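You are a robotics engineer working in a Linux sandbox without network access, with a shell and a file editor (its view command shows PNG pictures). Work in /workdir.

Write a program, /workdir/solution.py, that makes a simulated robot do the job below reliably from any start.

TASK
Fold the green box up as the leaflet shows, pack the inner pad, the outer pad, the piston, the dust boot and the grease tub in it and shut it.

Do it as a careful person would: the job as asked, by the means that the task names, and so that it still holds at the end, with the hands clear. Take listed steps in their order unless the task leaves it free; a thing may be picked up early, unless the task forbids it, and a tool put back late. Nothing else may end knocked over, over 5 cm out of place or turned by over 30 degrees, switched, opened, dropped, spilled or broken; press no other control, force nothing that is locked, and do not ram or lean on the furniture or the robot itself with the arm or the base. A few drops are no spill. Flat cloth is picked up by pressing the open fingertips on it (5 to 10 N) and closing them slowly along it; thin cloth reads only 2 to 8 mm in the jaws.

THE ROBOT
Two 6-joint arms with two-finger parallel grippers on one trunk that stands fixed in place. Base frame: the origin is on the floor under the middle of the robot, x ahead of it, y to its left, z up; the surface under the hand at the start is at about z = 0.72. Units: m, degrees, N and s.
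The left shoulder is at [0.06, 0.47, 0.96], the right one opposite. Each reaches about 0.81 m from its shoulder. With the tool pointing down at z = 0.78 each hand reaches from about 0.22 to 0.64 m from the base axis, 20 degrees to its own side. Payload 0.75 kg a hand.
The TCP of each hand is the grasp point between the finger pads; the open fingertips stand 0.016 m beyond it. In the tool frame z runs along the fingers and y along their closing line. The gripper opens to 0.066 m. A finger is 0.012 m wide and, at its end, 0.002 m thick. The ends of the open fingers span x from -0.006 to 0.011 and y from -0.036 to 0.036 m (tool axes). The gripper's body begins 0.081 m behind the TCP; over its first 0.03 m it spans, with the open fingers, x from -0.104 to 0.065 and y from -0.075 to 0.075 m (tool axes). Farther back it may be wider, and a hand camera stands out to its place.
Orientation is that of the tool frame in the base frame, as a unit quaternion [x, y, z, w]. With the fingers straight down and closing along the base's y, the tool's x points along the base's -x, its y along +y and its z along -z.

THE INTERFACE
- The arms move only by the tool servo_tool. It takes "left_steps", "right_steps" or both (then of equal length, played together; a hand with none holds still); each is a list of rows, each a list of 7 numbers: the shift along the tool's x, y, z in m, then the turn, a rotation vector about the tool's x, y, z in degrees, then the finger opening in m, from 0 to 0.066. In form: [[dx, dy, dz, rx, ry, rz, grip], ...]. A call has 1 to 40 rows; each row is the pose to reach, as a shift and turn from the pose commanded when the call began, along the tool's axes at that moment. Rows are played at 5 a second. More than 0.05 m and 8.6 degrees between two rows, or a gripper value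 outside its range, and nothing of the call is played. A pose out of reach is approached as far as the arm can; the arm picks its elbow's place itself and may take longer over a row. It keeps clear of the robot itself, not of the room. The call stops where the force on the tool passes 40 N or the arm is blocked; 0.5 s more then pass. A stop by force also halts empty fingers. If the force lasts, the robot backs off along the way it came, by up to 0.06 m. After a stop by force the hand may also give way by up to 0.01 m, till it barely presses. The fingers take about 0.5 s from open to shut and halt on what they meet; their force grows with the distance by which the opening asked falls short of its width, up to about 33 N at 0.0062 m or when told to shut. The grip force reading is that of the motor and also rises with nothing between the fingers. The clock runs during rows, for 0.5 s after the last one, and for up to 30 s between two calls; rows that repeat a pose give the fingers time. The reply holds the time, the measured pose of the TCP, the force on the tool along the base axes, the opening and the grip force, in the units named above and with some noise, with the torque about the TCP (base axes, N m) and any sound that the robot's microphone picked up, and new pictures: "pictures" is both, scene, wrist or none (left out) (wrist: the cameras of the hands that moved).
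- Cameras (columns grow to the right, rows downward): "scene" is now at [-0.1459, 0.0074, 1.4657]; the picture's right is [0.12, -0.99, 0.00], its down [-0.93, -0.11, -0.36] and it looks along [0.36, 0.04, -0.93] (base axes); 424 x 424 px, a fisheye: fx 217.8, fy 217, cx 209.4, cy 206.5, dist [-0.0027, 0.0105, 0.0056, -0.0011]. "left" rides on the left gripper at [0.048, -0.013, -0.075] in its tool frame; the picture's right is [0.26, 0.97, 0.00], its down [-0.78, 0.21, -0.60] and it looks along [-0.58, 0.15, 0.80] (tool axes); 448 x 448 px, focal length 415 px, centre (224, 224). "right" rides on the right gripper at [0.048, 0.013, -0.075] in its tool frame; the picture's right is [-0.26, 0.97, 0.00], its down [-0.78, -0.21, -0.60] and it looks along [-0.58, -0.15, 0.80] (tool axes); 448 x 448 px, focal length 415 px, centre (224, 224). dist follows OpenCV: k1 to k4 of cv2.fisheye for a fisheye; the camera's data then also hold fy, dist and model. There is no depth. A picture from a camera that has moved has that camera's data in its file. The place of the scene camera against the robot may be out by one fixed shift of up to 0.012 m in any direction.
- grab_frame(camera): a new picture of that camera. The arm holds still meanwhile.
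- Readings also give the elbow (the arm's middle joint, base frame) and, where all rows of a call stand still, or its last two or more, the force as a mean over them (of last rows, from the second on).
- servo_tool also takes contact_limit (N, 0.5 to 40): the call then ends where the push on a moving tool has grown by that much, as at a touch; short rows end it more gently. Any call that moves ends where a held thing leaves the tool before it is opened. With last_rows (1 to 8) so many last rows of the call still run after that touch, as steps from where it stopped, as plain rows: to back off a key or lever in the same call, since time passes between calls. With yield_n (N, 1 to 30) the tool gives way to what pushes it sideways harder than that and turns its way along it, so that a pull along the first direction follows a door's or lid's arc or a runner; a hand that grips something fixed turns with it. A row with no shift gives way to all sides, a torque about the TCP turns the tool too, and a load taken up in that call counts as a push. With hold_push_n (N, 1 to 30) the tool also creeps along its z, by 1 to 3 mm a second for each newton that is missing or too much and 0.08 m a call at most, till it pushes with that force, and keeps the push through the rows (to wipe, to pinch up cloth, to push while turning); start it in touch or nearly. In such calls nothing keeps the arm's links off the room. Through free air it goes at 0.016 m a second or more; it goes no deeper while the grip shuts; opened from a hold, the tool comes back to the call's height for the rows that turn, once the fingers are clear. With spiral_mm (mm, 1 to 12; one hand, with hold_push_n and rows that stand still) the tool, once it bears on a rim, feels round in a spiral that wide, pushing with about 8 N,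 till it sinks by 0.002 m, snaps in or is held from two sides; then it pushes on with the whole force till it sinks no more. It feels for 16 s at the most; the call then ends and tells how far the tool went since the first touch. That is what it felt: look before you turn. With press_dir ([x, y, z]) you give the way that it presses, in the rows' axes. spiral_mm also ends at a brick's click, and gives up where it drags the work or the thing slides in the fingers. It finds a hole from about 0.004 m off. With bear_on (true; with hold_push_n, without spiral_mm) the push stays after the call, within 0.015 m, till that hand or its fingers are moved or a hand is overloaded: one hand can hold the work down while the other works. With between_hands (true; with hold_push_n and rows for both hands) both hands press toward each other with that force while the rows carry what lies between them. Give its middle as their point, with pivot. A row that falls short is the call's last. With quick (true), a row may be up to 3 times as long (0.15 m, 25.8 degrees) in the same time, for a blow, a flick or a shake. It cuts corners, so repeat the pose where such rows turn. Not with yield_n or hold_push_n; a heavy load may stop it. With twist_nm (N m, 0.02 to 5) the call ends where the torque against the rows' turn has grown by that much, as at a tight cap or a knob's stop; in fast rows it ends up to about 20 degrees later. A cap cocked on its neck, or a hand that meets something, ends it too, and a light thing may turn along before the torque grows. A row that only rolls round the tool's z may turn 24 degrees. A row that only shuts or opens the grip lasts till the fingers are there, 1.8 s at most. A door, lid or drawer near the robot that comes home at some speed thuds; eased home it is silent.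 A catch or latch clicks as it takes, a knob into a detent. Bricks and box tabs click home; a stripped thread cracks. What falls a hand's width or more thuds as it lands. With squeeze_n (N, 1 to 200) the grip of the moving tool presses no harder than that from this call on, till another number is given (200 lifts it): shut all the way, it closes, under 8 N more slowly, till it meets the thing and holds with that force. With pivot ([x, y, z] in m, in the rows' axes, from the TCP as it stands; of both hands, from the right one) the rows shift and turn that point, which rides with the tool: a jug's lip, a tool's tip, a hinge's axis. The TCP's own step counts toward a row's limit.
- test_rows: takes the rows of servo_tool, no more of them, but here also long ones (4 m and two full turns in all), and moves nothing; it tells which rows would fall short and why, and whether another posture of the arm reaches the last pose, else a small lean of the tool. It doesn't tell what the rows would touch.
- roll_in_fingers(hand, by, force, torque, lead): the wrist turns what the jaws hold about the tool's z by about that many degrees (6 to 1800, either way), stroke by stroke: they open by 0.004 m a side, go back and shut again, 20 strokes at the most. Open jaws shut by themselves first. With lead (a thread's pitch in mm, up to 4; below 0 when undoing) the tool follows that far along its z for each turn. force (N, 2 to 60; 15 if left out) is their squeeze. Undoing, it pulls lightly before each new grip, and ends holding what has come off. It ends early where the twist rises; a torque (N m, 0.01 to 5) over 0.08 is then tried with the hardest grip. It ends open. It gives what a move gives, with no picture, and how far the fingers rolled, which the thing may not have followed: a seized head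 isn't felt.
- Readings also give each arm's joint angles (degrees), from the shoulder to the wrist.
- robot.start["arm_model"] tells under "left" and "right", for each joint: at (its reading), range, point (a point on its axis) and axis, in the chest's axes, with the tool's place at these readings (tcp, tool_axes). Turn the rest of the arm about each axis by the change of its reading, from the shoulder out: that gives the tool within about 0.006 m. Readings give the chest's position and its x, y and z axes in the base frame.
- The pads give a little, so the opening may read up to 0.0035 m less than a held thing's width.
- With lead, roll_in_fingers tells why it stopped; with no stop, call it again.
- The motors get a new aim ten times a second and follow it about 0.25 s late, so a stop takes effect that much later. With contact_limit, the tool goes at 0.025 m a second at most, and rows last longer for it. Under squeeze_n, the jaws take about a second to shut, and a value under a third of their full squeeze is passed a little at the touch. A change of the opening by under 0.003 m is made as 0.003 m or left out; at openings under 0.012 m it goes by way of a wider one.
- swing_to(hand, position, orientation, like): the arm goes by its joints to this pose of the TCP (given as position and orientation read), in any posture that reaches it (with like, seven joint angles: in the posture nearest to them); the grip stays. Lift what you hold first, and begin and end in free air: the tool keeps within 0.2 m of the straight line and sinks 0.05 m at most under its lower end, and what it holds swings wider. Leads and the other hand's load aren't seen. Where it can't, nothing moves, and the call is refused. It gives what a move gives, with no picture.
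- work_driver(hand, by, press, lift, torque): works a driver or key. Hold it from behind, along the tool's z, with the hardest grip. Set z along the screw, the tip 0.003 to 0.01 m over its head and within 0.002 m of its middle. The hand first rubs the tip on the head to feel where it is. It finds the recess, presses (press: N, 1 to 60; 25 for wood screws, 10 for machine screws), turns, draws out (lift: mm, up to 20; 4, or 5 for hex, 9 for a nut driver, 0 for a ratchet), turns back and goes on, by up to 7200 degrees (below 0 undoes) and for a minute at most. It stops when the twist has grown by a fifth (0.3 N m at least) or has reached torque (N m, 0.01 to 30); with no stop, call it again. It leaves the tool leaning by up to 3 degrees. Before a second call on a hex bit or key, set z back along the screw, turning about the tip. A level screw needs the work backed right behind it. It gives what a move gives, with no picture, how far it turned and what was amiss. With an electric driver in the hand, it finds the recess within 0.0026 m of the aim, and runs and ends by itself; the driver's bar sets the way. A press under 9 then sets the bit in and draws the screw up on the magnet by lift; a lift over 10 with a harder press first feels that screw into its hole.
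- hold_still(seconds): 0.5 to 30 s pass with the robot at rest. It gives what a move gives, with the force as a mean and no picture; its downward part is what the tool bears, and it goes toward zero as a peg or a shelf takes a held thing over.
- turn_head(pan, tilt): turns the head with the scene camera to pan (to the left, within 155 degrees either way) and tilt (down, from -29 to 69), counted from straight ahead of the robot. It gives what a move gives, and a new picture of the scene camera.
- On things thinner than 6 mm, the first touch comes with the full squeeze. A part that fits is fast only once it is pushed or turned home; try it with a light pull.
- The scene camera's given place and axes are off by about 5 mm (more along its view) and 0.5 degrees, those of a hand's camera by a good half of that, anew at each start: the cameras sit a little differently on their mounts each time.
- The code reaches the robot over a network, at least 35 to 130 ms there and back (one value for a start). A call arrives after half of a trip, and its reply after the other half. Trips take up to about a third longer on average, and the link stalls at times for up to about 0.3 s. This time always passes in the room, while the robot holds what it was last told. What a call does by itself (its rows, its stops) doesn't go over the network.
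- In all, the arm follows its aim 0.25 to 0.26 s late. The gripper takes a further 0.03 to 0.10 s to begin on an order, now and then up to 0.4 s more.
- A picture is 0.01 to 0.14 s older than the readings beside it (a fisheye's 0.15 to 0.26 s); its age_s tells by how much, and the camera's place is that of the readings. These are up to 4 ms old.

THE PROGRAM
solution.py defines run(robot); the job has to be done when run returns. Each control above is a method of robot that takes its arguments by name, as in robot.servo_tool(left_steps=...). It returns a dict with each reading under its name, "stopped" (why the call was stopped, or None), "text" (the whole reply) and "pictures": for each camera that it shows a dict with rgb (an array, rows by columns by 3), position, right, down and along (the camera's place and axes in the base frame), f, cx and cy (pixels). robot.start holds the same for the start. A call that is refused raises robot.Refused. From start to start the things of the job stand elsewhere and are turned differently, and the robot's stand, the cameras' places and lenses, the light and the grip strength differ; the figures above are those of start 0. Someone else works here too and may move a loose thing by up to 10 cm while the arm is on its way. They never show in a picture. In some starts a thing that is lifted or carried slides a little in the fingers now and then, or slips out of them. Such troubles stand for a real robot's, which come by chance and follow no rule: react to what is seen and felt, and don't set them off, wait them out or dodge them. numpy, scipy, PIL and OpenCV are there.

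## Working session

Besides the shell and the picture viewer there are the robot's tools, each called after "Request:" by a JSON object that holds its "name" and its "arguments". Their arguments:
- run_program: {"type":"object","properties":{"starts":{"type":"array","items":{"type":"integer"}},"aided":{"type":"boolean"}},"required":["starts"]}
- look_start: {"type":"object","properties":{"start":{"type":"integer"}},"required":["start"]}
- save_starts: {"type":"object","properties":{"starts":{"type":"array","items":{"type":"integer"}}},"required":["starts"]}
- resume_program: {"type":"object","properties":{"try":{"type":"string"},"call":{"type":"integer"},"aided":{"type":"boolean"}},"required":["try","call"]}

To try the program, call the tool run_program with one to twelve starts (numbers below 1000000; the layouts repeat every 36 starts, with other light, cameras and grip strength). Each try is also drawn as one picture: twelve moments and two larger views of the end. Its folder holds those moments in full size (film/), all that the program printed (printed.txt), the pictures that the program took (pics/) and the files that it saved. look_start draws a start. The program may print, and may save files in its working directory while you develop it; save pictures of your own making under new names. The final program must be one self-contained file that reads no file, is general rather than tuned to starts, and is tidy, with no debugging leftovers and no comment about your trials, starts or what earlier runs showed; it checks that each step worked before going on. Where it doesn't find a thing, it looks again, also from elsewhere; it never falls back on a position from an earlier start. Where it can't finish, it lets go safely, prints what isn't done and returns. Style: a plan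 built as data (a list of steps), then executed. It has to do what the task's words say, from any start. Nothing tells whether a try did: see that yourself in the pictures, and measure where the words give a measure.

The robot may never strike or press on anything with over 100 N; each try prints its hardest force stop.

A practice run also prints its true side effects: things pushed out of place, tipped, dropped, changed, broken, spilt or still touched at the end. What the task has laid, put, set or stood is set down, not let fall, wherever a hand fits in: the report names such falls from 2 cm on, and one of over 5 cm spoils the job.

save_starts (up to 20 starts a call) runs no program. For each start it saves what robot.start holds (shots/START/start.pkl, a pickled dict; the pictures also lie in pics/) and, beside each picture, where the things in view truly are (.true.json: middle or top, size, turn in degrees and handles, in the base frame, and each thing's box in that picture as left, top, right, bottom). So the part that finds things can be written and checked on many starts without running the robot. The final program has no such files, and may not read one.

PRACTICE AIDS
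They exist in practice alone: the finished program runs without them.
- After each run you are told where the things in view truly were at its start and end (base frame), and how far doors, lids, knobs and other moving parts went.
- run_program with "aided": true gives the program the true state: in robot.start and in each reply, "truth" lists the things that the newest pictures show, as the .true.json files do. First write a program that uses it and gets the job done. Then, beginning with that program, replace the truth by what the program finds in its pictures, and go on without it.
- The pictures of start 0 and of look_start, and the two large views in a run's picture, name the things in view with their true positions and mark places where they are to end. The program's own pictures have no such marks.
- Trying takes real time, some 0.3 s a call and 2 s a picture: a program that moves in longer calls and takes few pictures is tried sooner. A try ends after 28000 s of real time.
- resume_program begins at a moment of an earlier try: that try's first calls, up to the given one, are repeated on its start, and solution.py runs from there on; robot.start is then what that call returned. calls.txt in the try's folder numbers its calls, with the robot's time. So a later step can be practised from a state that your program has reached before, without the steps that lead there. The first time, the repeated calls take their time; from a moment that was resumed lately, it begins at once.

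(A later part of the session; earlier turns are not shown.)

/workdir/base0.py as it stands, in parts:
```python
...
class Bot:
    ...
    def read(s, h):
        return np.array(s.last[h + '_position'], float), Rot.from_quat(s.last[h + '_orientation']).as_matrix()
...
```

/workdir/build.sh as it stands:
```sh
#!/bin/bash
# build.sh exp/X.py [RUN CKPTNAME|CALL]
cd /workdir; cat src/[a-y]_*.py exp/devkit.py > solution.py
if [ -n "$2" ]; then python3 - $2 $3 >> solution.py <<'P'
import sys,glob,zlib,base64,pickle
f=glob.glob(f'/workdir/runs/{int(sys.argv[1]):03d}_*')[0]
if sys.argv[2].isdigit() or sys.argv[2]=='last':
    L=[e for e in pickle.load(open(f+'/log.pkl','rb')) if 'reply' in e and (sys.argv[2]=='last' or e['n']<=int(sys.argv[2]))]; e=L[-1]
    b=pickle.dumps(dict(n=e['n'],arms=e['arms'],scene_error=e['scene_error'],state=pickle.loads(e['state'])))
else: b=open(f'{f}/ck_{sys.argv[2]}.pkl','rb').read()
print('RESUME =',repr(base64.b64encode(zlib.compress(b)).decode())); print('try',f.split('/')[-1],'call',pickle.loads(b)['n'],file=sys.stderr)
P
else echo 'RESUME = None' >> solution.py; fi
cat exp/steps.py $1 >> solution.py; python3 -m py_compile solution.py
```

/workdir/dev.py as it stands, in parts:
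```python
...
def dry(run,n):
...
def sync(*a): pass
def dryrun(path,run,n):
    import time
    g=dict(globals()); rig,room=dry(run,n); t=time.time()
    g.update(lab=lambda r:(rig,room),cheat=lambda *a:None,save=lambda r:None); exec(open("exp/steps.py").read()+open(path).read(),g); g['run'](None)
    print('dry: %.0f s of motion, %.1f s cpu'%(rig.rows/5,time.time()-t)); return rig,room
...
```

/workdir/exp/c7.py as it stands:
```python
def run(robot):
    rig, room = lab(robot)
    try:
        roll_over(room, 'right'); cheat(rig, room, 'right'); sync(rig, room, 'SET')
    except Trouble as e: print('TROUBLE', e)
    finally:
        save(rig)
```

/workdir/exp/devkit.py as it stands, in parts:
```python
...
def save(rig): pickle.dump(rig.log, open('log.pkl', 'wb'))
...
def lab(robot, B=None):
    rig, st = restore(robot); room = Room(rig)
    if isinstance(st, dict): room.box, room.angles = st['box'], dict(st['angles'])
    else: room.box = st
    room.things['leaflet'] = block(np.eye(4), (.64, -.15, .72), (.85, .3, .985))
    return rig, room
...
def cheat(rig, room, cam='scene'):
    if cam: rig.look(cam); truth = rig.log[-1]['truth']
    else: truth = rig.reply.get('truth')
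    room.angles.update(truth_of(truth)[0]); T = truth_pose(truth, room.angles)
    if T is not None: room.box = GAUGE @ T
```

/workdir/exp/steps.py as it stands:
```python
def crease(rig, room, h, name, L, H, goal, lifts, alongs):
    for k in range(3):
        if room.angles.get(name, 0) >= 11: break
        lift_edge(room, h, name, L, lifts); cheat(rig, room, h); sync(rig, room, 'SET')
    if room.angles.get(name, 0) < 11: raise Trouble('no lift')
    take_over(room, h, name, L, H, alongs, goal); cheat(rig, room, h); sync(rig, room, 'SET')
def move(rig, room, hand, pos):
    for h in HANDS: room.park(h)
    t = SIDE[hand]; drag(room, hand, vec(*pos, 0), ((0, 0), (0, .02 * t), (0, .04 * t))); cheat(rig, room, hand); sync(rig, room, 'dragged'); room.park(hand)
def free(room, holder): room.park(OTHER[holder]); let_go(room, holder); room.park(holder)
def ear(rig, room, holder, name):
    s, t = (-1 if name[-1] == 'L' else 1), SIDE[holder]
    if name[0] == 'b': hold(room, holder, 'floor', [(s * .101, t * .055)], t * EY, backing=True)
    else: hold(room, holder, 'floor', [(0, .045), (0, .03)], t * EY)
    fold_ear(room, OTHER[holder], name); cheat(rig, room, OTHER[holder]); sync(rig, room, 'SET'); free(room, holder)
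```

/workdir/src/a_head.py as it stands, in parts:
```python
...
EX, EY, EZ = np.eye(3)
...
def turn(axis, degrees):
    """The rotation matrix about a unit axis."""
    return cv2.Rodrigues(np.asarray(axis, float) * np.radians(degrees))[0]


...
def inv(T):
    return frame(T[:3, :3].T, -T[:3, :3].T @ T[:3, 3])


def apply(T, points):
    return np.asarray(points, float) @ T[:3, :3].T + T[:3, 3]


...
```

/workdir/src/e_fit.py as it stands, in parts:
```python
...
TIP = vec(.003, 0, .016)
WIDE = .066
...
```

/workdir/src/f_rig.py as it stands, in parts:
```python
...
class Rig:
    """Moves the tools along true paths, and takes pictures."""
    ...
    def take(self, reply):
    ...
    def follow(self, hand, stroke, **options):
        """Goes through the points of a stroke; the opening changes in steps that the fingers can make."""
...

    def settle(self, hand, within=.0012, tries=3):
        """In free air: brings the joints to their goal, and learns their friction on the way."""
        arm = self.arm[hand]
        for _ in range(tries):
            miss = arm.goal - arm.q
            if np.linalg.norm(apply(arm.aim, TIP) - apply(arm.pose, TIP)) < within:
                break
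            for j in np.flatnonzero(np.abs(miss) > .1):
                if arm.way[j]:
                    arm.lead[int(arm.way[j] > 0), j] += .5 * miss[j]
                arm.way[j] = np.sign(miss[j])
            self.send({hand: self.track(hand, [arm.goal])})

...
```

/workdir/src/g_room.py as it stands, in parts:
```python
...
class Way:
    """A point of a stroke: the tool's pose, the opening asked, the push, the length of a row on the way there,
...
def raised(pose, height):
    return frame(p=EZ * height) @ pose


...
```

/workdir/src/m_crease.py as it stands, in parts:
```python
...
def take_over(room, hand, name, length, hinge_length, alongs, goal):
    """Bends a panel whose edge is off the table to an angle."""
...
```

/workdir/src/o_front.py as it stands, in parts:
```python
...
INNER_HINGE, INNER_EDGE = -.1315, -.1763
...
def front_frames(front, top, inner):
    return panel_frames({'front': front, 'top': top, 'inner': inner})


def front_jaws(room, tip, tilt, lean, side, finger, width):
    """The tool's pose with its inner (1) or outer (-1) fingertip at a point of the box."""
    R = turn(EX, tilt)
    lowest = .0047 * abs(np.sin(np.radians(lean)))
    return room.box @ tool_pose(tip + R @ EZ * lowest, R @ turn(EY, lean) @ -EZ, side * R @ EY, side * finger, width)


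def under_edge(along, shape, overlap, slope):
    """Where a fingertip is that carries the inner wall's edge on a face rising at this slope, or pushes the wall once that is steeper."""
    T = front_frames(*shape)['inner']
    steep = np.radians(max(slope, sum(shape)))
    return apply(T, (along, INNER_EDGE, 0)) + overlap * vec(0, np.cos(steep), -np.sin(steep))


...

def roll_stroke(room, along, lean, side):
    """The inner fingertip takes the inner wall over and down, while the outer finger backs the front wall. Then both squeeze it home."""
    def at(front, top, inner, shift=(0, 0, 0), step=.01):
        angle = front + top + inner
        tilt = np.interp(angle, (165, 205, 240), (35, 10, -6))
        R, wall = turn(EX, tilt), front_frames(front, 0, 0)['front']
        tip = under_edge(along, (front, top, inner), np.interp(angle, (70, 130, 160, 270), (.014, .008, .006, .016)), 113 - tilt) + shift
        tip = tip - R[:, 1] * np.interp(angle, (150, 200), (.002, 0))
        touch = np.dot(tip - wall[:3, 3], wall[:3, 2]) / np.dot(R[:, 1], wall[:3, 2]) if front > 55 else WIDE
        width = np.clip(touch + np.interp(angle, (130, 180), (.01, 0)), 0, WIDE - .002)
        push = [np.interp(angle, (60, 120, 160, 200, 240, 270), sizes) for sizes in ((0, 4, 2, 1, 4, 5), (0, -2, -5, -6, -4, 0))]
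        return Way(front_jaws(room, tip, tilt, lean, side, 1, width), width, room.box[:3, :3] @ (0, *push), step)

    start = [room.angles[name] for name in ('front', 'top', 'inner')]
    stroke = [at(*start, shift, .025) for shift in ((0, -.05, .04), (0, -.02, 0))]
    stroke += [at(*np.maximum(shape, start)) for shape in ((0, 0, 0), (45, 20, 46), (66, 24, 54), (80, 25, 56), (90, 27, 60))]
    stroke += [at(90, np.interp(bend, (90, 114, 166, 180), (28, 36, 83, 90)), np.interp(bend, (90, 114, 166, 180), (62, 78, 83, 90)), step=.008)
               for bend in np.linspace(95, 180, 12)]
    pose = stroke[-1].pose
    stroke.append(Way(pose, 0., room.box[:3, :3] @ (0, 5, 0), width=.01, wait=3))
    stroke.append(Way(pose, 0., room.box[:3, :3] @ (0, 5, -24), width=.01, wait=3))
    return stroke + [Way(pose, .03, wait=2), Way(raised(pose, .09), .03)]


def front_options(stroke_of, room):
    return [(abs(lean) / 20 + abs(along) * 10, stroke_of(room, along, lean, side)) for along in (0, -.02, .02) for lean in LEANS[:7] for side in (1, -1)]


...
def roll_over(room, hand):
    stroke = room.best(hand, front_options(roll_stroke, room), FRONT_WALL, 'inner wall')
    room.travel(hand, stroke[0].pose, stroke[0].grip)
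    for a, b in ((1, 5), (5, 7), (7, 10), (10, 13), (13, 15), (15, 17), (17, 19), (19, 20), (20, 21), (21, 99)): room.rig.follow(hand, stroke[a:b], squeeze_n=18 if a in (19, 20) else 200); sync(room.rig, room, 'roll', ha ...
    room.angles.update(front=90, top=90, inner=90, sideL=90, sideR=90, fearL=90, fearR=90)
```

```bash
cd /workdir; python3 - <<'E'
s=open('src/o_front.py').read()
a=s.index('def roll_stroke'); b=s.index('def front_options')
s=s[:a]+'''def roll_stroke(room, along, lean, side):
    """The inner fingertip stands the front wall up by its knee, so that the inner wall stays clear of the ears, and then
    wipes the inner wall over and down while the outer finger backs the front wall. Then both squeeze it home."""
    def at(front, top, inner, reach, push, shift=(0, 0, 0), step=.008):
        angle = front + top + inner
        tilt = np.interp(angle, (180, 215, 245), (35, 10, -6))
        R, wall = turn(EX, tilt), front_frames(front, 0, 0)['front']
        tip = under_edge(along, (front, top, inner), INNER_HINGE - INNER_EDGE - reach, 113 - tilt) + shift
        tip = tip - R[:, 1] * np.interp(angle, (150, 200), (.002, 0))
        touch = np.dot(tip - wall[:3, 3], wall[:3, 2]) / np.dot(R[:, 1], wall[:3, 2]) if front > 85 else 0
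        width = np.clip(touch + np.interp(angle, (160, 185), (.008, 0)), .018, WIDE - .002) if angle < 200 else touch
        return Way(front_jaws(room, tip, tilt, lean, side, 1, width), width, room.box[:3, :3] @ (0, *push), step)

    front, top, inner = (room.angles[name] for name in ('front', 'top', 'inner'))
    stroke = [at(front, top, inner, .01, (0, 0), shift, .025) for shift in ((0, -.05, .05), (0, -.02, .003))]
    stroke += [at(max(front, angle), top + more, inner + more, .007, (more * .7, 0)) for angle, more in ((0, 0), (45, 2), (66, 4), (80, 5), (90, 6))]
    stroke += [at(90, max(top + 6, shape[0]), max(inner + 6, shape[1]), reach, push) for *shape, reach, push in (
        (22, 48, .014, (4, -1)), (24, 53, .022, (4, -2)), (26, 59, .029, (3, -3)), (29, 66, .033, (2, -4)), (33, 74, .034, (1, -5)), (42, 80, .033, (1, -6)),
        (55, 82, .032, (2, -5)), (68, 83, .031, (3, -3)), (80, 84, .03, (4, -1)), (90, 90, .029, (5, 0)))]
    pose = stroke[-1].pose
    stroke.append(Way(pose, 0., room.box[:3, :3] @ (0, 5, 0), width=.01, wait=3))
    stroke.append(Way(pose, 0., room.box[:3, :3] @ (0, 5, -24), width=.01, wait=3))
    return stroke + [Way(pose, .03, wait=2), Way(raised(pose, .09), .03)]


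'''+s[b:]
s=s.replace("((1, 5), (5, 7), (7, 10), (10, 13), (13, 15), (15, 17), (17, 19), (19, 20), (20, 21), (21, 99)): room.rig.follow(hand, stroke[a:b], squeeze_n=18 if a in (19, 20) else 200)","((1, 5), (5, 7), (7, 9), (9, 11), (11, 13), (13, 15), (15, 17), (17, 18), (18, 19), (19, 99)): room.rig.follow(hand, stroke[a:b], squeeze_n=18 if a in (17, 18) else 200)")
open('src/o_front.py','w').write(s)
E
./build.sh exp/c7.py 41 last; python3 -c "
from dev import *
rig,room=dryrun('exp/c7.py',41,284)
rig,room=dry(41,284)
for w in roll_stroke(room,0,0,1):
    T=inv(room.box)@w.pose; print(*[(apply(T,TIP+EY*s*w.width/2)[1:]*1000).round(1) for s in (-1,1)],round(w.width*1000))"
```

```text
inner wall right [-0.01  0.57 -0.82] cost 0.03 slack 18 gap 20 q [ 25.  25. 117.  59.  37. -22.]
dry: 17 s of motion, 0.1 s cpu
[-203.4   67.5] [-188.6   77.8] 18
[-173.4   20.5] [-158.6   30.8] 18
[-152.8   14.6] [-138.    24.9] 18
[-130.5   37.2] [-115.8   47.6] 18
[-110.4   47.4] [-95.7  57.8] 18
[-95.7  49.8] [-80.9  60.1] 18
[-84.9  49.2] [-70.2  59.5] 18
[-84.6  45.9] [-62.6  61.3] 27
[-82.7  41.3] [-53.7  61.6] 35
[-80.6  34.7] [-45.6  59.3] 43
[-78.   31.2] [-40.7  54. ] 44
[-78.   30.8] [-40.   46.9] 41
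[-78.  31.] [-43.2  38.5] 36
[-78.   29.3] [-48.   31.2] 30
[-78.   27.5] [-53.9  25.9] 24
[-78.   24.3] [-60.1  22.5] 18
[-78.   21.7] [-68.2  20.7] 10
[-78.1  21.7] [-68.1  20.7] 10
[-78.1  21.7] [-68.1  20.7] 10
[-88.   22.8] [-58.2  19.6] 30
[-88.  112.8] [-58.2 109.6] 30try 041_start34 call 284
```

Request:
{"name": "resume_program", "arguments": {"try": "041_start34", "call": 284, "aided": true}}

```text
start 34: the program ran to its end; ended at 615 s after 12 calls; force stops 0; side effects: pad box is still touched; picture: runs/043_start34/film.png
truly, at the start (base frame, m): green box middle [0.419, 0.02, 0.721], turned -4.0 degrees; inner pad middle [0.285, -0.14, 0.728], turned -55.0 degrees; green box inside top [0.419, 0.022, 0.723], turned -4.0 degrees; outer pad middle [0.587, -0.21, 0.728], turned -152.0 degrees; piston middle [0.32, -0.273, 0.733], turned 165.0 degrees; dust boot middle [0.4, -0.21, 0.728], turned -4.0 degrees; grease tub middle [0.615, -0.116, 0.732], turned -122.0 degrees; green box back wall middle [0.426, 0.12, 0.721], turned to -0.0 degrees (shut 90.0, open 0.0); green box left side middle [0.293, 0.028, 0.721], turned to 0.0 degrees (shut 90.0, open 0.0); green box front wall middle [0.412, -0.081, 0.721], turned to -0.0 degrees (shut 90.0, open 0.0); green box right side middle [0.544, 0.011, 0.721], turned to 0.0 degrees (shut 90.0, open 0.0); green box left back ear middle [0.3, 0.128, 0.721], turned to 0.0 degrees (shut 90.0, open 0.0); green box right back ear middle [0.551, 0.111, 0.721], turned to 0.0 degrees (shut 90.0, open 0.0); green box wall top middle [0.41, -0.108, 0.721], turned to -0.0 degrees (shut 90.0, open 0.0); green box lid middle [0.432, 0.216, 0.721], turned to 0.0 degrees (shut 90.0, open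 0.0); green box left front ear middle [0.286, -0.074, 0.721], turned to -0.0 degrees (shut 90.0, open 0.0)
truly, at the end (base frame, m): green box middle [0.391, 0.004, 0.721], turned 1.0 degrees; inner pad middle [0.284, -0.19, 0.728], turned -43.0 degrees; green box inside top [0.391, 0.006, 0.723], turned 1.0 degrees; outer pad middle [0.587, -0.21, 0.728], turned -152.0 degrees; piston middle [0.32, -0.273, 0.733], turned 165.0 degrees; dust boot middle [0.402, -0.211, 0.728], turned -1.0 degrees; grease tub middle [0.615, -0.116, 0.732], turned -122.0 degrees; green box back wall middle [0.389, 0.105, 0.721], turned to 0.2 degrees (shut 90.0, open 0.0); green box inner wall middle [0.393, -0.089, 0.783], turned to 63.6 degrees (shut 90.0, open 0.0); green box right back ear middle [0.47, 0.079, 0.75], turned to 90.2 degrees (shut 90.0, open 0.0); green box wall top middle [0.394, -0.103, 0.763], turned to 15.9 degrees (shut 90.0, open 0.0); green box front wall middle [0.393, -0.087, 0.741], turned to 51.9 degrees (shut 90.0, open 0.0); green box right front ear middle [0.471, -0.068, 0.751], turned to 88.3 degrees (shut 90.0, open 0.0); green box right side middle [0.498, 0.007, 0.745], turned to 78.0 degrees (shut 90.0, open 0.0); green box left side middle [0.285, 0.002, 0.745], turned to 79.8 degrees (shut 90.0, open 0.0); green box lid middle [0.387, 0.201, 0.722], turned to -0.2 degrees (shut 90.0, open 0.0)
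truly, parts that move: green box back wall turns from 90 (shut) to 0 (open) degrees: -0 at the start, -0 to 0.2 on the way, 0.2 at the end; green box left side turns from 90 (shut) to 0 (open) degrees: 0 at the start, 0 to 84.2 on the way, 79.8 at the end; green box front wall turns from 90 (shut) to 0 (open) degrees: -0 at the start, -0 to 91.3 on the way, 51.9 at the end; green box right side turns from 90 (shut) to 0 (open) degrees: 0 at the start, 0 to 84.2 on the way, 78 at the end; green box left back ear turns from 90 (shut) to 0 (open) degrees: 0 at the start, 0 to 0 on the way, 0 at the end; green box right back ear turns from 90 (shut) to 0 (open) degrees: 0 at the start, 0 to 90.2 on the way, 90.2 at the end; green box wall top turns from 90 (shut) to 0 (open) degrees: -0 at the start, -0 to 23.6 on the way, 15.9 at the end; green box lid turns from 90 (shut) to 0 (open) degrees: 0 at the start, -0.2 to 0 on the way, -0.2 at the end
inner wall right [-0.01  0.57 -0.82] cost 0.03 slack 18 gap 20 q [ 25.  25. 117.  59.  37. -22.]
286 roll       tip 0 -105 51.3 miss 0.1 -2.2 -1.3 F -2 -5 -7 w 17.0 g 0 | bearR 90 fearR 90 front 61 inner 44 sideL 77 sideR 77 top 19 | 391 4 721 y1 t0
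287 roll       tip -0 -77 55.4 miss -0.3 0.8 1.0 F -9 -10 7 w 17.3 g 0 | front 86 inner 46 | 391 4 721 y1 t0
288 roll       tip 0 -68 52.2 miss 0.4 -0.2 0.8 F -10 -12 9 w 35.5 g 0 | fearR 94 front 91 inner 51 | 391 4 721 y1 t0
289 roll       tip 2 -61 45.0 miss 2.3 -2.0 2.4 F -8 -12 10 w 42.9 g 0 | fearR 93 inner 72 sideL 78 sideR 78 top 17 | 391 4 721 y1 t0
290 roll       tip 3 -59 46.0 miss 3.5 1.5 11.2 F -10 -14 18 w 35.8 g 0 | inner 81 sideL 80 sideR 80 top 18 | 391 4 721 y1 t0
291 roll       tip 3 -60 43.7 miss 3.4 6.1 17.0 F -11 -16 18 w 32.6 g 11 | fearR 92 inner 95 sideL 81 sideR 81 | 391 4 721 y1 t0
292 roll       tip 4 -61 43.1 miss 3.6 12.2 21.9 F 7 7 10 w 30.7 g 17 | inner 98 | 391 4 721 y1 t0
293 roll       tip 4 -66 43.2 miss 4.1 7.2 22.0 F 1 -2 13 w 20.2 g 21 | inner 108 sideL 84 sideR 84 top 20 | 391 5 721 y1 t0
294 roll       tip 4 -66 41.7 miss 4.3 6.7 20.5 F -5 -9 27 w 18.9 g 21 | inner 110 top 24 | 391 5 721 y1 t0
295 roll       tip -2 -74 106.3 miss -1.6 -1.0 -4.9 F -0 0 -7 w 30.1 g 0 | fearR 88 front 52 inner 64 sideL 80 sideR 78 top 16 | 391 4 721 y1 t0
296 SET        |  | 391 4 721 y1 t0
```

```bash
cd /workdir; for r in 036 037 038 039 040; do echo == $r; grep -h "roll\|SET\|stopped" runs/${r}_*/printed.txt | cut -c1-150; done; cat src/c_model.py; sed -n '/^def brace/,$p' src/k_shift.py
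```

```text
== 036
278 SET        |  | 405 54 721 y1 t0
280 roll       tip -1 -85 70.5 miss -1.4 -1.9 -1.2 F -11 -12 4 w 36.5 g 0 | front 86 inner 5 top 19 | 405 54 721 y1 t0
281 roll       tip -1 -68 55.4 miss -1.4 -1.3 -0.3 F -11 -12 10 w 50.2 g 0 | fearR 98 front 91 inner 15 sideR 79 top 42 | 405 54 721 y1 t0
282 roll       tip -1 -61 45.0 miss -1.1 -1.4 1.9 F -12 -13 10 w 42.2 g 0 | fearR 104 inner 18 sideR 84 top 67 | 405 54 721 y1 t0
283 roll       tip -1 -62 39.1 miss -0.9 -1.4 4.3 F -13 -14 11 w 38.4 g 1 | fearR 103 inner 37 sideR 89 top 71 | 406 54 721 y1 t0
284 roll       tip -1 -62 36.4 miss -0.7 1.7 7.7 F -12 -14 9 w 31.4 g 4 | fearR 93 front 90 inner 51 sideR 87 top 72 | 406 54 721 y1 t0
285 roll       tip 0 -66 34.1 miss 0.1 1.8 11.4 F -16 -22 12 w 22.4 g 8 | fearR 92 inner 70 | 406 54 721 y1 t0
286 roll       tip 2 -70 31.5 miss 2.0 3.1 12.3 F -15 -21 12 w 12.2 g 8 | fearR 90 inner 100 | 406 56 721 y2 t0
287 roll       tip 2 -71 31.3 miss 2.3 2.6 12.0 F -12 -19 15 w 8.6 g 21 | fearL 90 inner 111 sideR 88 top 69 | 407 56 721 y2 t0
288 roll       tip -2 -73 94.1 miss -2.0 0.0 -5.1 F 0 -0 -8 w 25.6 g 0 | fearR 88 front 51 inner 58 sideR 78 top 40 | 406 52 721 y0 t0
289 SET        |  | 406 52 721 y0 t0
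== 037
289 roll       tip 18 -68 54.4 miss -2.1 -0.9 -0.7 F -8 -10 9 w 50.6 g 0 | fearL 90 fearR 99 front 91 inner 15 sideL 92 sideR 79 top 45 | 395 -1 721 y
290 roll       tip 18 -65 41.7 miss -1.9 -2.0 -0.8 F -10 -9 11 w 42.6 g 2 | fearR 105 front 89 inner 18 sideR 86 top 74 | 395 -1 721 y-1 t0
291 roll       tip 18 -66 33.3 miss -2.1 -3.5 -3.9 F -9 -10 10 w 39.0 g 1 | fearR 97 inner 44 sideR 90 top 75 | 395 -1 721 y-1 t0
292 roll       tip 15 -63 23.9 miss -5.4 -0.6 -6.9 F -6 -8 7 w 35.5 g 1 | fearR 91 inner 60 sideR 88 | 395 -1 721 y-1 t0
293 roll       tip 12 -63 11.5 miss -7.8 -0.9 -10.6 F -12 -16 6 w 34.9 g 6 | fearR 90 front 88 inner 74 top 74 | 395 0 721 y-1 t0
stopped: stopped in row 2 (right hand): the held thing left the tool; the commanded pose is now the measured one []
294 roll       tip 13 -64 7.3 miss 0.0 0.0 0.0 F -3 -4 0 w 30.1 g 2 | front 89 inner 84 top 71 | 396 1 721 y0 t0
stopped: stopped in row 2 (right hand): the held thing left the tool; the commanded pose is now the measured one []
295 roll       tip 20 -68 8.0 miss 0.0 0.0 0.0 F -4 -7 1 w 11.8 g 5 | inner 109 top 69 | 399 5 722 y2 t0
296 roll       tip 20 -70 7.7 miss -0.0 2.3 -1.0 F 18 16 -9 w 11.8 g 4 |  | 398 3 722 y0 t0
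297 roll       tip 20 -71 7.8 miss 0.1 1.7 -0.9 F 16 14 -6 w 9.3 g 21 | front 90 inner 111 | 398 3 721 y1 t0
298 roll       tip 19 -69 108.8 miss -1.1 3.3 10.1 F -0 1 -9 w 31.4 g 0 | back 1 fearR 87 front 51 inner 60 sideR 78 top 42 wingL 1 | 398 0 723 y-1 t1
299 SET        |  | 398 0 723 y-1 t1
== 038
288 roll       tip 17 -68 54.6 miss -2.8 -0.8 -0.5 F -8 -10 10 w 50.6 g 0 | bearL 91 fearL 90 front 91 inner 15 sideL 92 sideR 79 top 45 | 393 -1 721 
289 roll       tip 17 -65 40.1 miss -2.5 -2.3 -2.3 F -9 -9 10 w 42.6 g 2 | front 88 inner 16 sideR 88 top 79 | 393 -1 721 y-1 t0
290 roll       tip 18 -65 36.5 miss -2.1 -2.4 -0.7 F -11 -12 11 w 39.4 g 1 | inner 21 sideR 92 top 88 | 393 -1 721 y-1 t0
291 roll       tip 19 -62 36.2 miss -1.2 0.0 5.4 F -13 -17 16 w 36.8 g 3 | front 89 inner 28 top 86 | 393 -1 721 y-1 t0
292 roll       tip 19 -61 25.4 miss -0.7 1.4 1.3 F -11 -15 7 w 36.2 g 3 | fearL 92 front 91 inner 34 sideR 90 top 98 | 394 0 721 y0 t0
293 roll       tip 20 -64 23.2 miss -0.1 0.4 4.5 F -11 -20 13 w 28.2 g 7 | inner 47 | 394 0 721 y0 t0
294 roll       tip 21 -66 21.5 miss 1.2 2.6 7.4 F 10 11 6 w 22.1 g 12 | inner 58 | 395 1 721 y1 t0
295 roll       tip 21 -66 21.6 miss 1.2 6.6 8.9 F 9 10 4 w 21.4 g 20 | inner 59 | 395 1 721 y1 t0
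296 roll       tip 21 -66 21.5 miss 1.1 6.5 8.9 F -6 -11 5 w 21.4 g 19 |  | 395 1 721 y1 t0
297 roll       tip 18 -73 98.5 miss -1.7 -0.9 -4.1 F -0 0 -8 w 30.4 g 0 | fearL 90 front 52 inner 31 sideR 78 top 56 | 394 -3 721 y-1 t0
298 SET        |  | 394 -3 721 y-1 t0
== 039
293 roll       tip 20 -61 19.6 miss -0.1 -0.4 1.5 F -12 -22 11 w 36.5 g 5 | fearR 92 front 91 inner 41 sideL 92 sideR 90 top 98 | 394 0 721 y0 t0
294 roll       tip 23 -59 16.9 miss 2.5 0.9 6.7 F -3 -9 13 w 36.5 g 5 | inner 43 | 395 1 721 y1 t0
295 roll       tip 23 -59 16.8 miss 2.8 1.1 6.6 F -3 -9 11 w 36.8 g 6 |  | 395 2 721 y1 t0
stopped: stopped in row 2 (right hand): the held thing left the tool; the commanded pose is now the measured one []
296 roll       tip 25 -63 16.9 miss 0.0 0.0 0.0 F -7 -10 -0 w 24.6 g 6 | inner 58 | 396 4 721 y2 t0
297 roll       tip 25 -63 19.0 miss 4.9 6.4 9.9 F 16 15 -9 w 24.0 g 11 | fearR 91 | 396 4 723 y2 t1
298 roll       tip 23 -64 18.9 miss 3.4 8.8 10.3 F 17 19 -9 w 23.0 g 19 | inner 60 top 97 | 395 2 722 y1 t0
299 roll       tip 23 -65 18.1 miss 2.7 8.2 9.5 F 7 6 0 w 23.0 g 19 |  | 395 2 722 y1 t0
300 roll       tip 22 -71 108.1 miss 2.4 1.7 9.5 F 0 0 -8 w 28.5 g 0 | fearR 88 front 52 inner 32 sideR 78 top 57 | 395 -1 722 y0 t0
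301 SET        |  | 395 -1 722 y0 t0
== 040
288 roll       tip -2 -61 57.6 miss -1.5 -0.5 -0.7 F -7 -9 10 w 53.8 g 1 | fearR 99 front 91 inner 16 sideL 90 sideR 79 top 46 | 392 -1 721 y0 t0
289 roll       tip -1 -56 43.5 miss -1.0 -0.4 -0.7 F -8 -9 7 w 50.6 g 1 | fearR 105 sideR 85 top 71 | 392 -1 721 y0 t0
290 roll       tip -1 -59 35.5 miss -1.1 -0.6 -0.1 F -10 -12 8 w 43.2 g 2 | fearR 100 front 89 sideR 92 top 91 | 392 -1 721 y0 t0
291 roll       tip -1 -64 30.0 miss -0.9 -0.7 2.1 F -12 -18 9 w 31.7 g 4 | fearR 93 front 91 inner 34 sideR 90 top 96 | 392 -1 721 y0 t0
292 roll       tip 2 -67 29.3 miss 1.7 1.6 6.6 F 6 4 0 w 21.1 g 10 | inner 52 top 98 | 393 1 721 y1 t0
293 roll       tip 3 -68 29.4 miss 2.7 5.1 8.0 F 12 12 0 w 17.9 g 20 | fearR 92 inner 59 | 393 1 721 y1 t0
294 roll       tip 3 -68 29.2 miss 2.5 5.2 7.8 F 5 2 16 w 17.6 g 20 |  | 393 1 721 y1 t0
295 roll       tip -1 -76 107.9 miss -0.7 -2.9 -3.5 F 0 1 -7 w 29.8 g 0 | fearR 88 front 52 inner 31 sideR 78 top 56 | 392 -2 721 y-1 t0
296 SET        |  | 392 -2 721 y-1 t0
# ---------------------------------------------------------------- the box's geometry
# Box axes: origin under the middle of the floor, X along the front wall, Y toward the lid, Z up.

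CARD = .003


def _both(half):
    return half + [(-x, y) for x, y in half[::-1]]


def _panels():
    """name: (parent, hinge point, hinge axis, outline), all in the flat blank, from millimetres."""
    table = {
        'floor': (None, (0, 0), EX, _both([(101.5, -76.5), (101.5, 76.5)])),
        'front': ('floor', (0, -76.5), -EX, _both([(101.5, -124.7), (101.5, -76.5)])),
        'top': ('front', (0, -124.7), -EX, _both([(98.5, -131.5), (98.5, -124.7)])),
        'inner': ('top', (0, -131.5), -EX, _both([(38.5, -176.3), (40, -179.3), (71.5, -179.3), (73.5, -176.3), (94.7, -176.3), (98.7, -131.5)])),
        'back': ('floor', (0, 76.5), EX, _both([(101.5, 76.5), (101.5, 124.7)])),
        'lid': ('back', (0, 124.7), EX, _both([(97.5, 124.7), (97.5, 267.8)])),
        'flap': ('lid', (0, 267.8), EX, _both([(91.8, 267.8), (81, 307.2)])),
    }
    for s, tag in ((-1, 'L'), (1, 'R')):
        def put(name, parent, point, axis, outline):
            table[name + tag] = (parent, (s * point[0], point[1]), axis, [(s * x, y) for x, y in outline][::s])
        put('side', 'floor', (101.5, 0), -s * EY, [(101.5, -73.3), (149.2, -73.3), (149.2, 73.3), (101.5, 73.3)])
        put('fear', 'side' + tag, (126, -73.3), -EX, [(104.3, -132.4), (137, -132.4), (147.2, -113), (147.2, -73.3), (104.3, -73.3)])
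        put('bear', 'side' + tag, (126, 73.3), EX, [(104.3, 73.3), (147.2, 73.3), (147.2, 108), (137, 128.3), (104.3, 128.3)])
        put('wing', 'lid', (97.2, 196), -s * EY, [(97.2, 130.5), (103, 131.8), (110, 135.1), (117, 142), (125, 152.9), (137, 173.3), (137, 246), (97.2, 260.1)])
    return {name: (parent, vec(*point, 1.5) / 1000, axis, np.array(outline, float) / 1000)
            for name, (parent, point, axis, outline) in table.items()}


PANELS = _panels()
FOLDS = [name for name in PANELS if name != 'floor']
SLOTS = [np.array([(s * x, y) for x, y in ((37.6, -71.8), (74, -71.8), (74, -67.4), (37.6, -67.4))][::s]) / 1000 for s in (-1, 1)]


def panel_frames(angles):
    """Where each panel's flat coordinates go in box axes, at these fold angles (degrees)."""
    F = {'floor': np.eye(4)}
    for name in FOLDS:
        parent, point, axis, _ = PANELS[name]
        a = angles.get(name, 0.)
        F[name] = F[parent] @ hinge(axis, point, a) if a else F[parent]
    return F


def brace(room, hand, side, alongs, force=12.):
    """Grips a side wall, sets it upright and bears down on it."""
    across, options = np.sign(PANELS[side][1][0]), []
    for k, along in enumerate(alongs):
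        for lean in (20, 28, 12):
            for roll in (1, -1):
                z = turn(EY, 0) @ turn(EX, -lean * SIDE[hand]) @ -EZ
                wide, down = (room.box @ tool_pose(vec(across * x, along, .03), z, roll * EX) for x in (.11, .1035))
                options.append((.3 * k + abs(lean - 20) / 20, [Way(raised(wide, .075), WIDE), Way(wide, WIDE, step=.015), Way(down, 0., step=.002, width=CARD, wait=2),
                                                               Way(down, 0., -EZ * force, width=CARD, wait=1)]))
    stroke = room.best(hand, options, (side,), side)
    room.travel(hand, stroke[0].pose, WIDE)
    room.rig.follow(hand, stroke[1:], squeeze_n=200)
    room.angles[side] = 90


def unbrace(room, hand):
    arm = room.rig.arm[hand]
    room.rig.follow(hand, [Way(arm.aim, 0.), Way(arm.aim, WIDE, wait=2), Way(raised(arm.aim, .075), WIDE)])
```

```bash
cd /workdir; cat src/m_crease.py; cat exp/c8.py; sed -n '1,/^def brace/p' src/k_shift.py; grep -n "hold_still\|sleep" exp/*.py | head
```

```text
# ---------------------------------------------------------------- creasing a panel while the other hand holds its neighbour flat
# A crease's axes: origin on the table under the hinge, x toward the panel that stays flat, z up.
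# A flat panel is first pinched up by its edge; once it keeps a small angle, the outer finger takes it over.

LEANS = (0, -8, 8, -16, 16, -24, 24, -32, 32)
SPRING = .032


def set_of(bend):
    """The angle that a crease keeps after it was bent this far."""
    return max(0., .56 * (bend - 14.5))


def moment(hinge_length, kept, bend):
    """The moment that holds a crease at an angle."""
    return SPRING * hinge_length * max(0., bend - max(kept, set_of(bend)))


def crease_axes(name, along):
    """A crease's axes in the flat blank, at a distance along its hinge."""
    _, point, axis, _ = PANELS[name]
    return frame(np.array([np.cross(axis, EZ), axis, EZ]).T, point * (1, 1, 0) + axis * along)


def face_point(radius, angle):
    """A point of a folded panel's outer face, in its crease's axes."""
    c, s = np.cos(np.radians(angle)), np.sin(np.radians(angle))
    return vec(-radius * c - CARD / 2 * s, 0, CARD / 2 + radius * s - CARD / 2 * c)


def jaw_pose(crease, point, tilt, width, lean, side, finger):
    """The tool's pose with its inner (1) or outer (-1) fingertip at a point. It tilts inward about the hinge, and leans along it."""
    z = turn(EY, tilt) @ turn(EX, lean) @ -EZ
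    lowest = .0047 * abs(np.sin(np.radians(lean)))
    return crease @ tool_pose(point + turn(EY, tilt) @ EZ * lowest, z, side * turn(EY, tilt) @ EX, side * finger, width)


def lift_stroke(crease, length, start, goal, lean, side):
    """The inner fingertip presses the flat neighbour, the outer one squeezes the edge, and the hand tilts about the first."""
    inner = vec(WIDE - .0045 + face_point(length, start)[0], 0, CARD)
    press, push = crease[:3, :3] @ (0, 0, -15), crease[:3, :3] @ (4, 0, -14)

    def reach(bend):
        x, _, z = face_point(length, bend) - inner
        return np.degrees(np.arctan2(z, -x)), np.hypot(x, z)

    def at(height, tilt, width):
        return jaw_pose(crease, inner + EZ * height, tilt, width, lean, side, 1)

    above, near, down = (at(height, -3.2, WIDE) for height in (.065, .01, 0))
    path = [(reach(bend)[0] - reach(start)[0] - 3.2, reach(bend)[1]) for bend in np.linspace(start, goal, 8)]
    over = [Way(at(0, tilt, width), width - .011, push, .02, width) for tilt, width in path]
    over[0].wait = 2
    free = at(0, path[-1][0], WIDE)
    return [Way(above, WIDE), Way(near, WIDE), Way(down, WIDE, step=.004), Way(down, WIDE, press, wait=1), *over,
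            Way(free, WIDE, press / 2, wait=1), Way(raised(free, .015), WIDE), Way(above, WIDE)]


def arc_stroke(crease, length, hinge_length, start, goal, tilt, lean, side):
    """The outer finger takes the panel's edge along its arc, and lets it come back."""
    up = turn(EY, tilt) @ EZ
    first = min(.012, face_point(length, start)[2] - .004)

    def at(bend, gap=0., height=0.):
        overlap = np.interp(bend, (50, 90), (first, .012))
        by_edge = face_point(length, bend) + overlap * (turn(EY, tilt) @ (.1, 0, -1))
        by_tip = face_point(length - overlap, bend)
        point = by_edge + (by_tip - by_edge) * np.interp(bend - tilt, (80, 95), (0, 1))
        return jaw_pose(crease, point + (-gap, 0, height), tilt, WIDE, lean, side, -1)

    def push(bend, kept):
        normal = turn(EY, bend) @ EZ
        size = moment(hinge_length, kept, bend) / (length - .012 * (bend > 90))
        return crease[:3, :3] @ (normal * size + EX * np.interp(bend, (50, 90), (3, 0)) + normal * np.interp(bend, (130, 170), (0, 3)))

    stroke = [Way(at(start, .008, .06), WIDE), Way(at(start, .008), WIDE, step=.012)]
    stroke += [Way(at(bend), WIDE, push(bend, start), .012) for bend in np.linspace(start, goal, int((goal - start) / 8) + 2)]
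    stroke[-1].wait = 2
    rest = max(set_of(goal), start)
    stroke += [Way(at(bend), WIDE, push(bend, rest), .015) for bend in np.arange(goal - 15, rest, -15)]
    return stroke + [Way(at(rest, .008), WIDE), Way(at(rest, .008, .05), WIDE)]


def lift_edge(room, hand, name, length, alongs, goal=45.):
    """Pinches a flat panel up by its edge."""
    rig, start = room.rig, room.angles.get(name, 0.)
    options = [(abs(lean) / 8 + .2 * k, lift_stroke(room.box @ crease_axes(name, along), length, start, goal, lean, side))
               for k, along in enumerate(alongs) for lean in LEANS[:7] for side in (1, -1)]
    stroke = room.best(hand, options, (name, PANELS[name][0]), name)
    room.travel(hand, stroke[0].pose, WIDE)
    rig.follow(hand, stroke[:2])
    rig.settle(hand)
    done = rig.follow(hand, stroke[2:9], squeeze_n=10) and rig.follow(hand, stroke[9:-3], squeeze_n=6.5)
    sync(rig, room, 'lifted', hand)  # DEV
    rig.follow(hand, stroke[-3:] if done else [Way(rig.arm[hand].aim, WIDE, wait=1), Way(raised(rig.arm[hand].aim, .06), WIDE)], squeeze_n=200)
    room.angles[name] = max(start, set_of(goal))


def take_over(room, hand, name, length, hinge_length, alongs, goal):
    """Bends a panel whose edge is off the table to an angle."""
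    start = room.angles[name]
    options = [(abs(lean) / 20 + .2 * k + abs(tilt + 3) / 12, arc_stroke(room.box @ crease_axes(name, along), length, hinge_length, start, goal, tilt, lean, side))
               for k, along in enumerate(alongs) for tilt in (-3, 0) for lean in LEANS for side in (1, -1)]
    stroke = room.best(hand, options, (name, PANELS[name][0]), name)
    room.travel(hand, stroke[0].pose, WIDE)
    k = [w.wait for w in stroke].index(2) + 1  # DEV
    for a, b in ((0, 11), (11, k - 3), (k - 3, k), (k, 99)): room.rig.follow(hand, stroke[a:b]); sync(room.rig, room, 'arc', hand)  # DEV
    room.angles[name] = max(start, set_of(goal))
def run(robot):
    rig, room = lab(robot)
    try:
        move(rig, room, 'right', (.37, .10))
        hold(room, 'right', 'floor', [(-.04, -.055)], -EY)
        crease(rig, room, 'left', 'sideR', .0477, .1466, 172, (-.05, -.03), (-.05, -.03)); free(room, 'right')
        move(rig, room, 'right', (.415, .08))
        hold(room, 'right', 'floor', [(.02, -.05)], -EY)
        crease(rig, room, 'left', 'sideL', .0477, .1466, 172, (.05, .03), (.05, .03)); free(room, 'right')
    except Trouble as e: print('TROUBLE', e)
    finally:
        save(rig)
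# ---------------------------------------------------------------- holding and shifting the box with shut fingertips

def leaning(hand, point, leans=(0, 12, 22, 32), rolls=range(0, 360, 45), away=None):
    """Ways to point the tool down at a point, leaning toward its shoulder or another way, as (cost, z, y)."""
    away = unit((SHOULDER[hand] - point) * (1, 1, 0)) if away is None else away
    for lean in leans:
        R = turn(np.cross(EZ, away), lean)
        for roll in rolls:
            yield lean / 30, R @ -EZ, R @ turn(EZ, roll) @ away


def shift_blank(room, goal, press=9.):
    """Slides the blank to a pose, with a fingertip of each hand on it."""
    rig, start = room.rig, room.box
    spots = {'left': [(x, y) for y in (.17, .1, .04) for x in (0, .075, -.075)], 'right': [(x, y) for y in (-.15, -.1, -.04) for x in (0, .075, -.075)]}
    strokes, chosen = {}, {}
    for hand in HANDS:
        options = []
        for k, spot in enumerate(spots[hand]):
            points = [apply(T, (*spot, CARD)) for T in (start, blend(start, goal, .5), goal)]
            for cost, z, y in leaning(hand, points[1]):
                stroke = [Way(tool_pose(p, z, y), 0.) for p in (points[0] + EZ * .06, *points, points[2] + EZ * .06)]
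                options.append((cost + .4 * (k // 3) + abs(spot[0]) * 3, stroke))
        stroke = room.choose(hand, options, NAMES)[1]
        if stroke is None:
            raise Trouble(f'the {hand} hand cannot reach the blank')
        print(hand, apply(inv(start) @ stroke[1].pose, TIP).round(3), stroke[1].pose[:3, 2].round(2), room.note)  # DEV
        room.travel(hand, stroke[0].pose, 0.)
        strokes[hand] = stroke
    spots = {h: apply(inv(start) @ s[1].pose, TIP) for h, s in strokes.items()}
    count = int(max(np.linalg.norm(apply(goal, p) - apply(start, p)) for p in spots.values()) / .01) + 2
    tracks = {}
    for hand, spot in spots.items():
        arm, R = rig.arm[hand], strokes[hand][0].pose[:3, :3]
        drag = .6 * press * unit(apply(goal, spot) - apply(start, spot) + 1e-6)
        rows = [(0, height, 0, 0) for height in (.04, .02, .01, .005, 0)] + [(0, 0, 1, 0)] * 2
        rows += [(s, 0, 1, 1) for s in np.linspace(0, 1, count)] + [(1, 0, 1, 1), (1, 0, 1, 0), (1, 0, .4, 0), (1, .01, 0, 0), (1, .035, 0, 0), (1, .06, 0, 0)]
        joints = [arm.goal]
        for s, height, _, _ in rows:
            joints.append(arm.joints(frame(R, apply(blend(start, goal, s), spot) + EZ * height - R @ TIP), joints[-1]))
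        tracks[hand] = rig.track(hand, joints[1:], 0., [drag * along - EZ * press * down for _, _, down, along in rows])
    rig.send(tracks)
    room.box = goal


def finger_end(depth):
    """The corners of the last stretch of the finger at +y, from its tip."""
    return np.array([(x, y, -up) for up in (0, depth) for x in (-.0049 - .364 * up, .0046 + .25 * up) for y in (.1 * up, .002 + .425 * up)])


def hold(room, hand, panel, spots, away, force=17., backing=False, lean=24):
    """Presses a flat panel down at one of some spots, with the tool leaning away from the other hand's work.
    With backing, the spot is the foot of a side wall, and the fingers stand where they keep that wall from leaning in."""
    options, away = [], room.box[:3, :3] @ unit(away)
    for k, spot in enumerate(spots):
        point = apply(room.box, (*spot, CARD))
        for cost, z, y in leaning(hand, point, (lean, lean + 7, lean - 7), range(0, 360, 90 if backing else 45), away):
            down = tool_pose(point, z, y)
            if backing:
                outward = np.sign(spot[0]) * room.box[:3, 0]
                shut = np.vstack([finger_end(.046 / -z[2]) * (1, s, 1) for s in (1, -1)])
                down = frame(p=-outward * (shut @ down[:3, :3].T @ outward).max()) @ down
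            options.append((.3 * k + abs(cost - lean / 30) + .6 * abs(np.dot(down[:3, 0], away)),
                            [Way(raised(down, .07), 0.), Way(raised(down, .012), 0.), Way(down, 0., step=.004), Way(down, 0., -EZ * force, wait=1)]))
    stroke = room.best(hand, options, (panel, 'sideL', 'sideR') if backing else (panel,), panel)
    room.travel(hand, stroke[0].pose, 0.)
    room.rig.follow(hand, stroke[1:])


def let_go(room, hand):
    arm = room.rig.arm[hand]
    room.rig.follow(hand, [Way(arm.aim, arm.grip), Way(raised(arm.aim, .01), arm.grip, step=.006), Way(raised(arm.aim, .07), arm.grip)])


def drag(room, hand, goal, spots=((0, 0),), force=14.):
    """Slides the box without turning it, by a fingertip on its floor."""
    way, options = (goal - room.box[:3, 3]) * (1, 1, 0), []
    for k, spot in enumerate(spots):
        point = apply(room.box, (*spot, CARD))
        for cost, z, y in leaning(hand, point):
            down, there = (tool_pose(p, z, y) for p in (point, point + way))
            options.append((.3 * k + cost, [Way(raised(down, .08), 0.), Way(raised(down, .012), 0.), Way(down, 0., step=.004), Way(down, 0., -EZ * force, wait=1),
                                            Way(there, 0., force * (.6 * unit(way) - EZ), .01, wait=1), Way(there, 0., -force * EZ, wait=1)]))
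    stroke = room.best(hand, options, NAMES, 'floor')
    room.travel(hand, stroke[0].pose, 0.)
    room.rig.follow(hand, stroke[1:])
    room.box = frame(p=way) @ room.box
    let_go(room, hand)


def brace(room, hand, side, alongs, force=12.):
exp/side1.py:21:        rig.take(rig.robot.hold_still(seconds=10)); say(rig, '10s', L, B)
exp/side2.py:13:        rig.take(rig.robot.hold_still(seconds=10)); say(rig, '10s', L, B)
exp/side3.py:19:        rig.take(rig.robot.hold_still(seconds=10)); say(rig, '10s', L, B)
exp/side4.py:19:        rig.take(rig.robot.hold_still(seconds=10)); say(rig, '10s', L, B)
exp/side5.py:20:                for k in range(5): rig.take(rig.robot.hold_still(seconds=3)); tell('wait')
exp/side7.py:36:        rig.take(rig.robot.hold_still(seconds=20)); tell('20s')
exp/side9.py:22:        rig.take(rig.robot.hold_still(seconds=20)); tell('20s')
```

```bash
cd /workdir; cat runs/032_*/printed.txt | cut -c1-170; cat runs/032_*/calls.txt | tail -42 | cut -c1-90
```

```text
floor right [ 0.19  0.32 -0.93] cost 1.33 slack 16 gap 54 q [60. 44. 71.  0. 41.  1.]
132 dragged    | sideR 1 | 372 98 721 y0 t0
floor right [ 0.01  0.41 -0.91] cost 0.03 slack 20 gap 52 q [58. 42. 79. 19. 39. 47.]
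sideR left [-0.06  0.   -1.  ] cost 0.20 slack 13 gap 17 q [ 35.  50.  60.   4.  72. -57.]
142 lifted     tip 113 57 15.8 miss 0.8 7.4 -2.2 F 18 -8 -2 w 48.6 g 4 | sideR 38 | 369 100 721 y2 t0
144 SET        | sideR 13 | 369 100 721 y2 t0
sideR left [-0.05 -0.   -1.  ] cost 0.00 slack 15 gap 16 q [ 35.  49.  63.   4.  70. -55.]
146 arc        tip 80 52 41.0 miss 0.9 2.1 1.9 F 19 -10 -6 w 65.9 g 1 | sideR 73 | 368 101 721 y2 t0
147 arc        tip 39 49 29.6 miss 0.4 -0.6 6.2 F 16 -8 4 w 65.9 g 1 | bearR -3 fearR -3 sideR 137 | 368 101 721 y2 t0
148 arc        tip 41 48 20.4 miss 7.5 -1.9 10.7 F 7 -3 26 w 65.6 g 0 | bearR -25 fearR -25 sideR 146 | 368 101 721 y2 t0
149 arc        tip 78 50 93.1 miss -0.6 -0.3 4.0 F -2 2 -8 w 65.6 g 0 | bearR -10 fearR -10 sideR 78 | 367 101 721 y3 t0
150 SET        |  | 367 101 721 y3 t0
floor right [ 0.19  0.32 -0.93] cost 1.35 slack 14 gap 48 q [60. 46. 67.  0. 43.  1.]
159 dragged    | sideR 76 | 412 82 721 y5 t0
floor right [-0.04  0.51 -0.86] cost 1.00 slack 10 gap 39 q [46. 52. 62. 31. 48. 26.]
sideL left [ 0.06  0.   -1.  ] cost 0.10 slack 20 gap 19 q [ 57.  25. 107.  -2.  46. 154.]
169 lifted     tip -113 52 14.7 miss -1.1 2.4 -3.6 F -16 12 17 w 45.4 g 0 | sideL 6 | 413 82 721 y5 t0
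171 SET        |  | 414 81 721 y5 t0
sideL left [ 0.06  0.   -1.  ] cost 0.00 slack 20 gap 21 q [ 57.  26. 107.  -2.  46. 153.]
178 lifted     tip -117 50 14.3 miss -4.2 -0.2 -2.2 F -17 10 18 w 51.5 g 5 | sideL 40 | 414 81 721 y5 t0
180 SET        | sideL 15 | 415 81 721 y5 t0
sideL left [ 0.05  0.   -1.  ] cost 0.00 slack 21 gap 14 q [ 57.  26. 107.  -2.  46. 153.]
182 arc        tip -75 49 41.0 miss 3.0 -1.5 2.3 F -12 11 4 w 65.9 g 0 | sideL 82 | 415 81 721 y5 t0
183 arc        tip -38 49 26.7 miss 1.0 -0.6 3.5 F -14 11 18 w 65.9 g 0 | bearL -15 fearL -15 sideL 143 | 415 81 721 y4 t0
stopped: stopped in row 4 (left hand): the force on the tool passed its limit at 40 N (the readings are from after the stop); the commanded pose is now the measured one [
184 arc        tip -35 49 22.4 miss 0.0 0.0 0.0 F -3 1 3 w 65.9 g 0 | bearL -45 fearL -46 sideL 151 | 415 81 721 y4 t0
185 arc        tip -76 46 100.2 miss 2.4 -4.2 11.2 F -0 2 -8 w 65.9 g 0 | bearL -19 fearL -19 sideL 79 | 417 81 721 y4 t0
186 SET        |  | 417 81 721 y4 t0
148 276.3 s servo_tool
149 278.7 s servo_tool
150 278.8 s grab_frame
151 282.0 s servo_tool
152 283.8 s servo_tool
153 288.0 s servo_tool
154 288.8 s servo_tool
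155 289.6 s servo_tool
156 294.3 s servo_tool
157 298.5 s servo_tool
158 300.4 s servo_tool
159 300.5 s grab_frame
160 304.8 s servo_tool
161 309.0 s servo_tool
162 311.4 s servo_tool
163 314.9 s servo_tool
164 316.3 s servo_tool
165 317.1 s servo_tool
166 317.9 s servo_tool
167 318.9 s servo_tool
168 321.9 s servo_tool
169 323.1 s servo_tool
170 325.5 s servo_tool
171 325.6 s grab_frame
172 326.4 s servo_tool
173 327.8 s servo_tool
174 328.6 s servo_tool
175 329.4 s servo_tool
176 330.2 s servo_tool
177 333.4 s servo_tool
178 335.1 s servo_tool
179 337.3 s servo_tool
180 337.4 s grab_frame
181 338.4 s servo_tool
182 342.0 s servo_tool
183 344.4 s servo_tool
184 345.8 s servo_tool
185 347.9 s servo_tool
186 348.0 s grab_frame
187 351.4 s servo_tool
188 353.4 s servo_tool
189 357.4 s servo_tool
```

```bash
cd /workdir; python3 - <<'E'
s=open('src/m_crease.py').read()
s=s.replace("def take_over(room, hand, name, length, hinge_length, alongs, goal):","def take_over(room, hand, name, length, hinge_length, alongs, goal, linger=0):")
s=s.replace("    for a, b in ((0, 11), (11, k - 3), (k - 3, k), (k, 99)): room.rig.follow(hand, stroke[a:b]); sync(room.rig, room, 'arc', hand)  # DEV\n",
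"""    room.rig.follow(hand, stroke[:k]); sync(room.rig, room, 'arc', hand)  # DEV
    if linger: room.rig.wait(linger); sync(room.rig, room, 'held', hand)  # DEV
    room.rig.follow(hand, stroke[k:]); sync(room.rig, room, 'arc', hand)  # DEV
""")
open('src/m_crease.py','w').write(s)
s=open('src/f_rig.py').read()
s=s.replace("    def settle(self,","""    def wait(self, seconds):
        self.take(self.robot.hold_still(seconds=seconds))

    def settle(self,""")
open('src/f_rig.py','w').write(s)
E
cat > exp/d1.py <<'E'
def run(robot):
    rig, room = lab(robot)
    try:
        for linger in (0, 5, 10, 20):
            take_over(room, 'left', 'sideR', .0477, .1466, (-.05, -.03), 156, linger); cheat(rig, room, 'left'); sync(rig, room, 'SET')
        rig.wait(20); cheat(rig, room, 'left'); sync(rig, room, 'later')
    except Trouble as e: print('TROUBLE', e)
    finally:
        save(rig)
E
./build.sh exp/d1.py 32 144; python3 -c "
from dev import *
Rig.wait=lambda *a:None
dryrun('exp/d1.py',32,144)"
```

```text
sideR left [-0.05 -0.   -1.  ] cost 0.00 slack 15 gap 16 q [ 35.  49.  63.   4.  70. -55.]
sideR left [-0.05 -0.   -1.  ] cost 0.00 slack 25 gap 14 q [ 38.  40.  73.   4.  69. -53.]
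sideR left [-0.05 -0.   -1.  ] cost 0.00 slack 25 gap 14 q [ 38.  40.  73.   4.  69. -53.]
sideR left [-0.05 -0.   -1.  ] cost 0.00 slack 25 gap 14 q [ 38.  40.  73.   4.  69. -53.]
dry: 32 s of motion, 0.8 s cputry 032_start34 call 143
```

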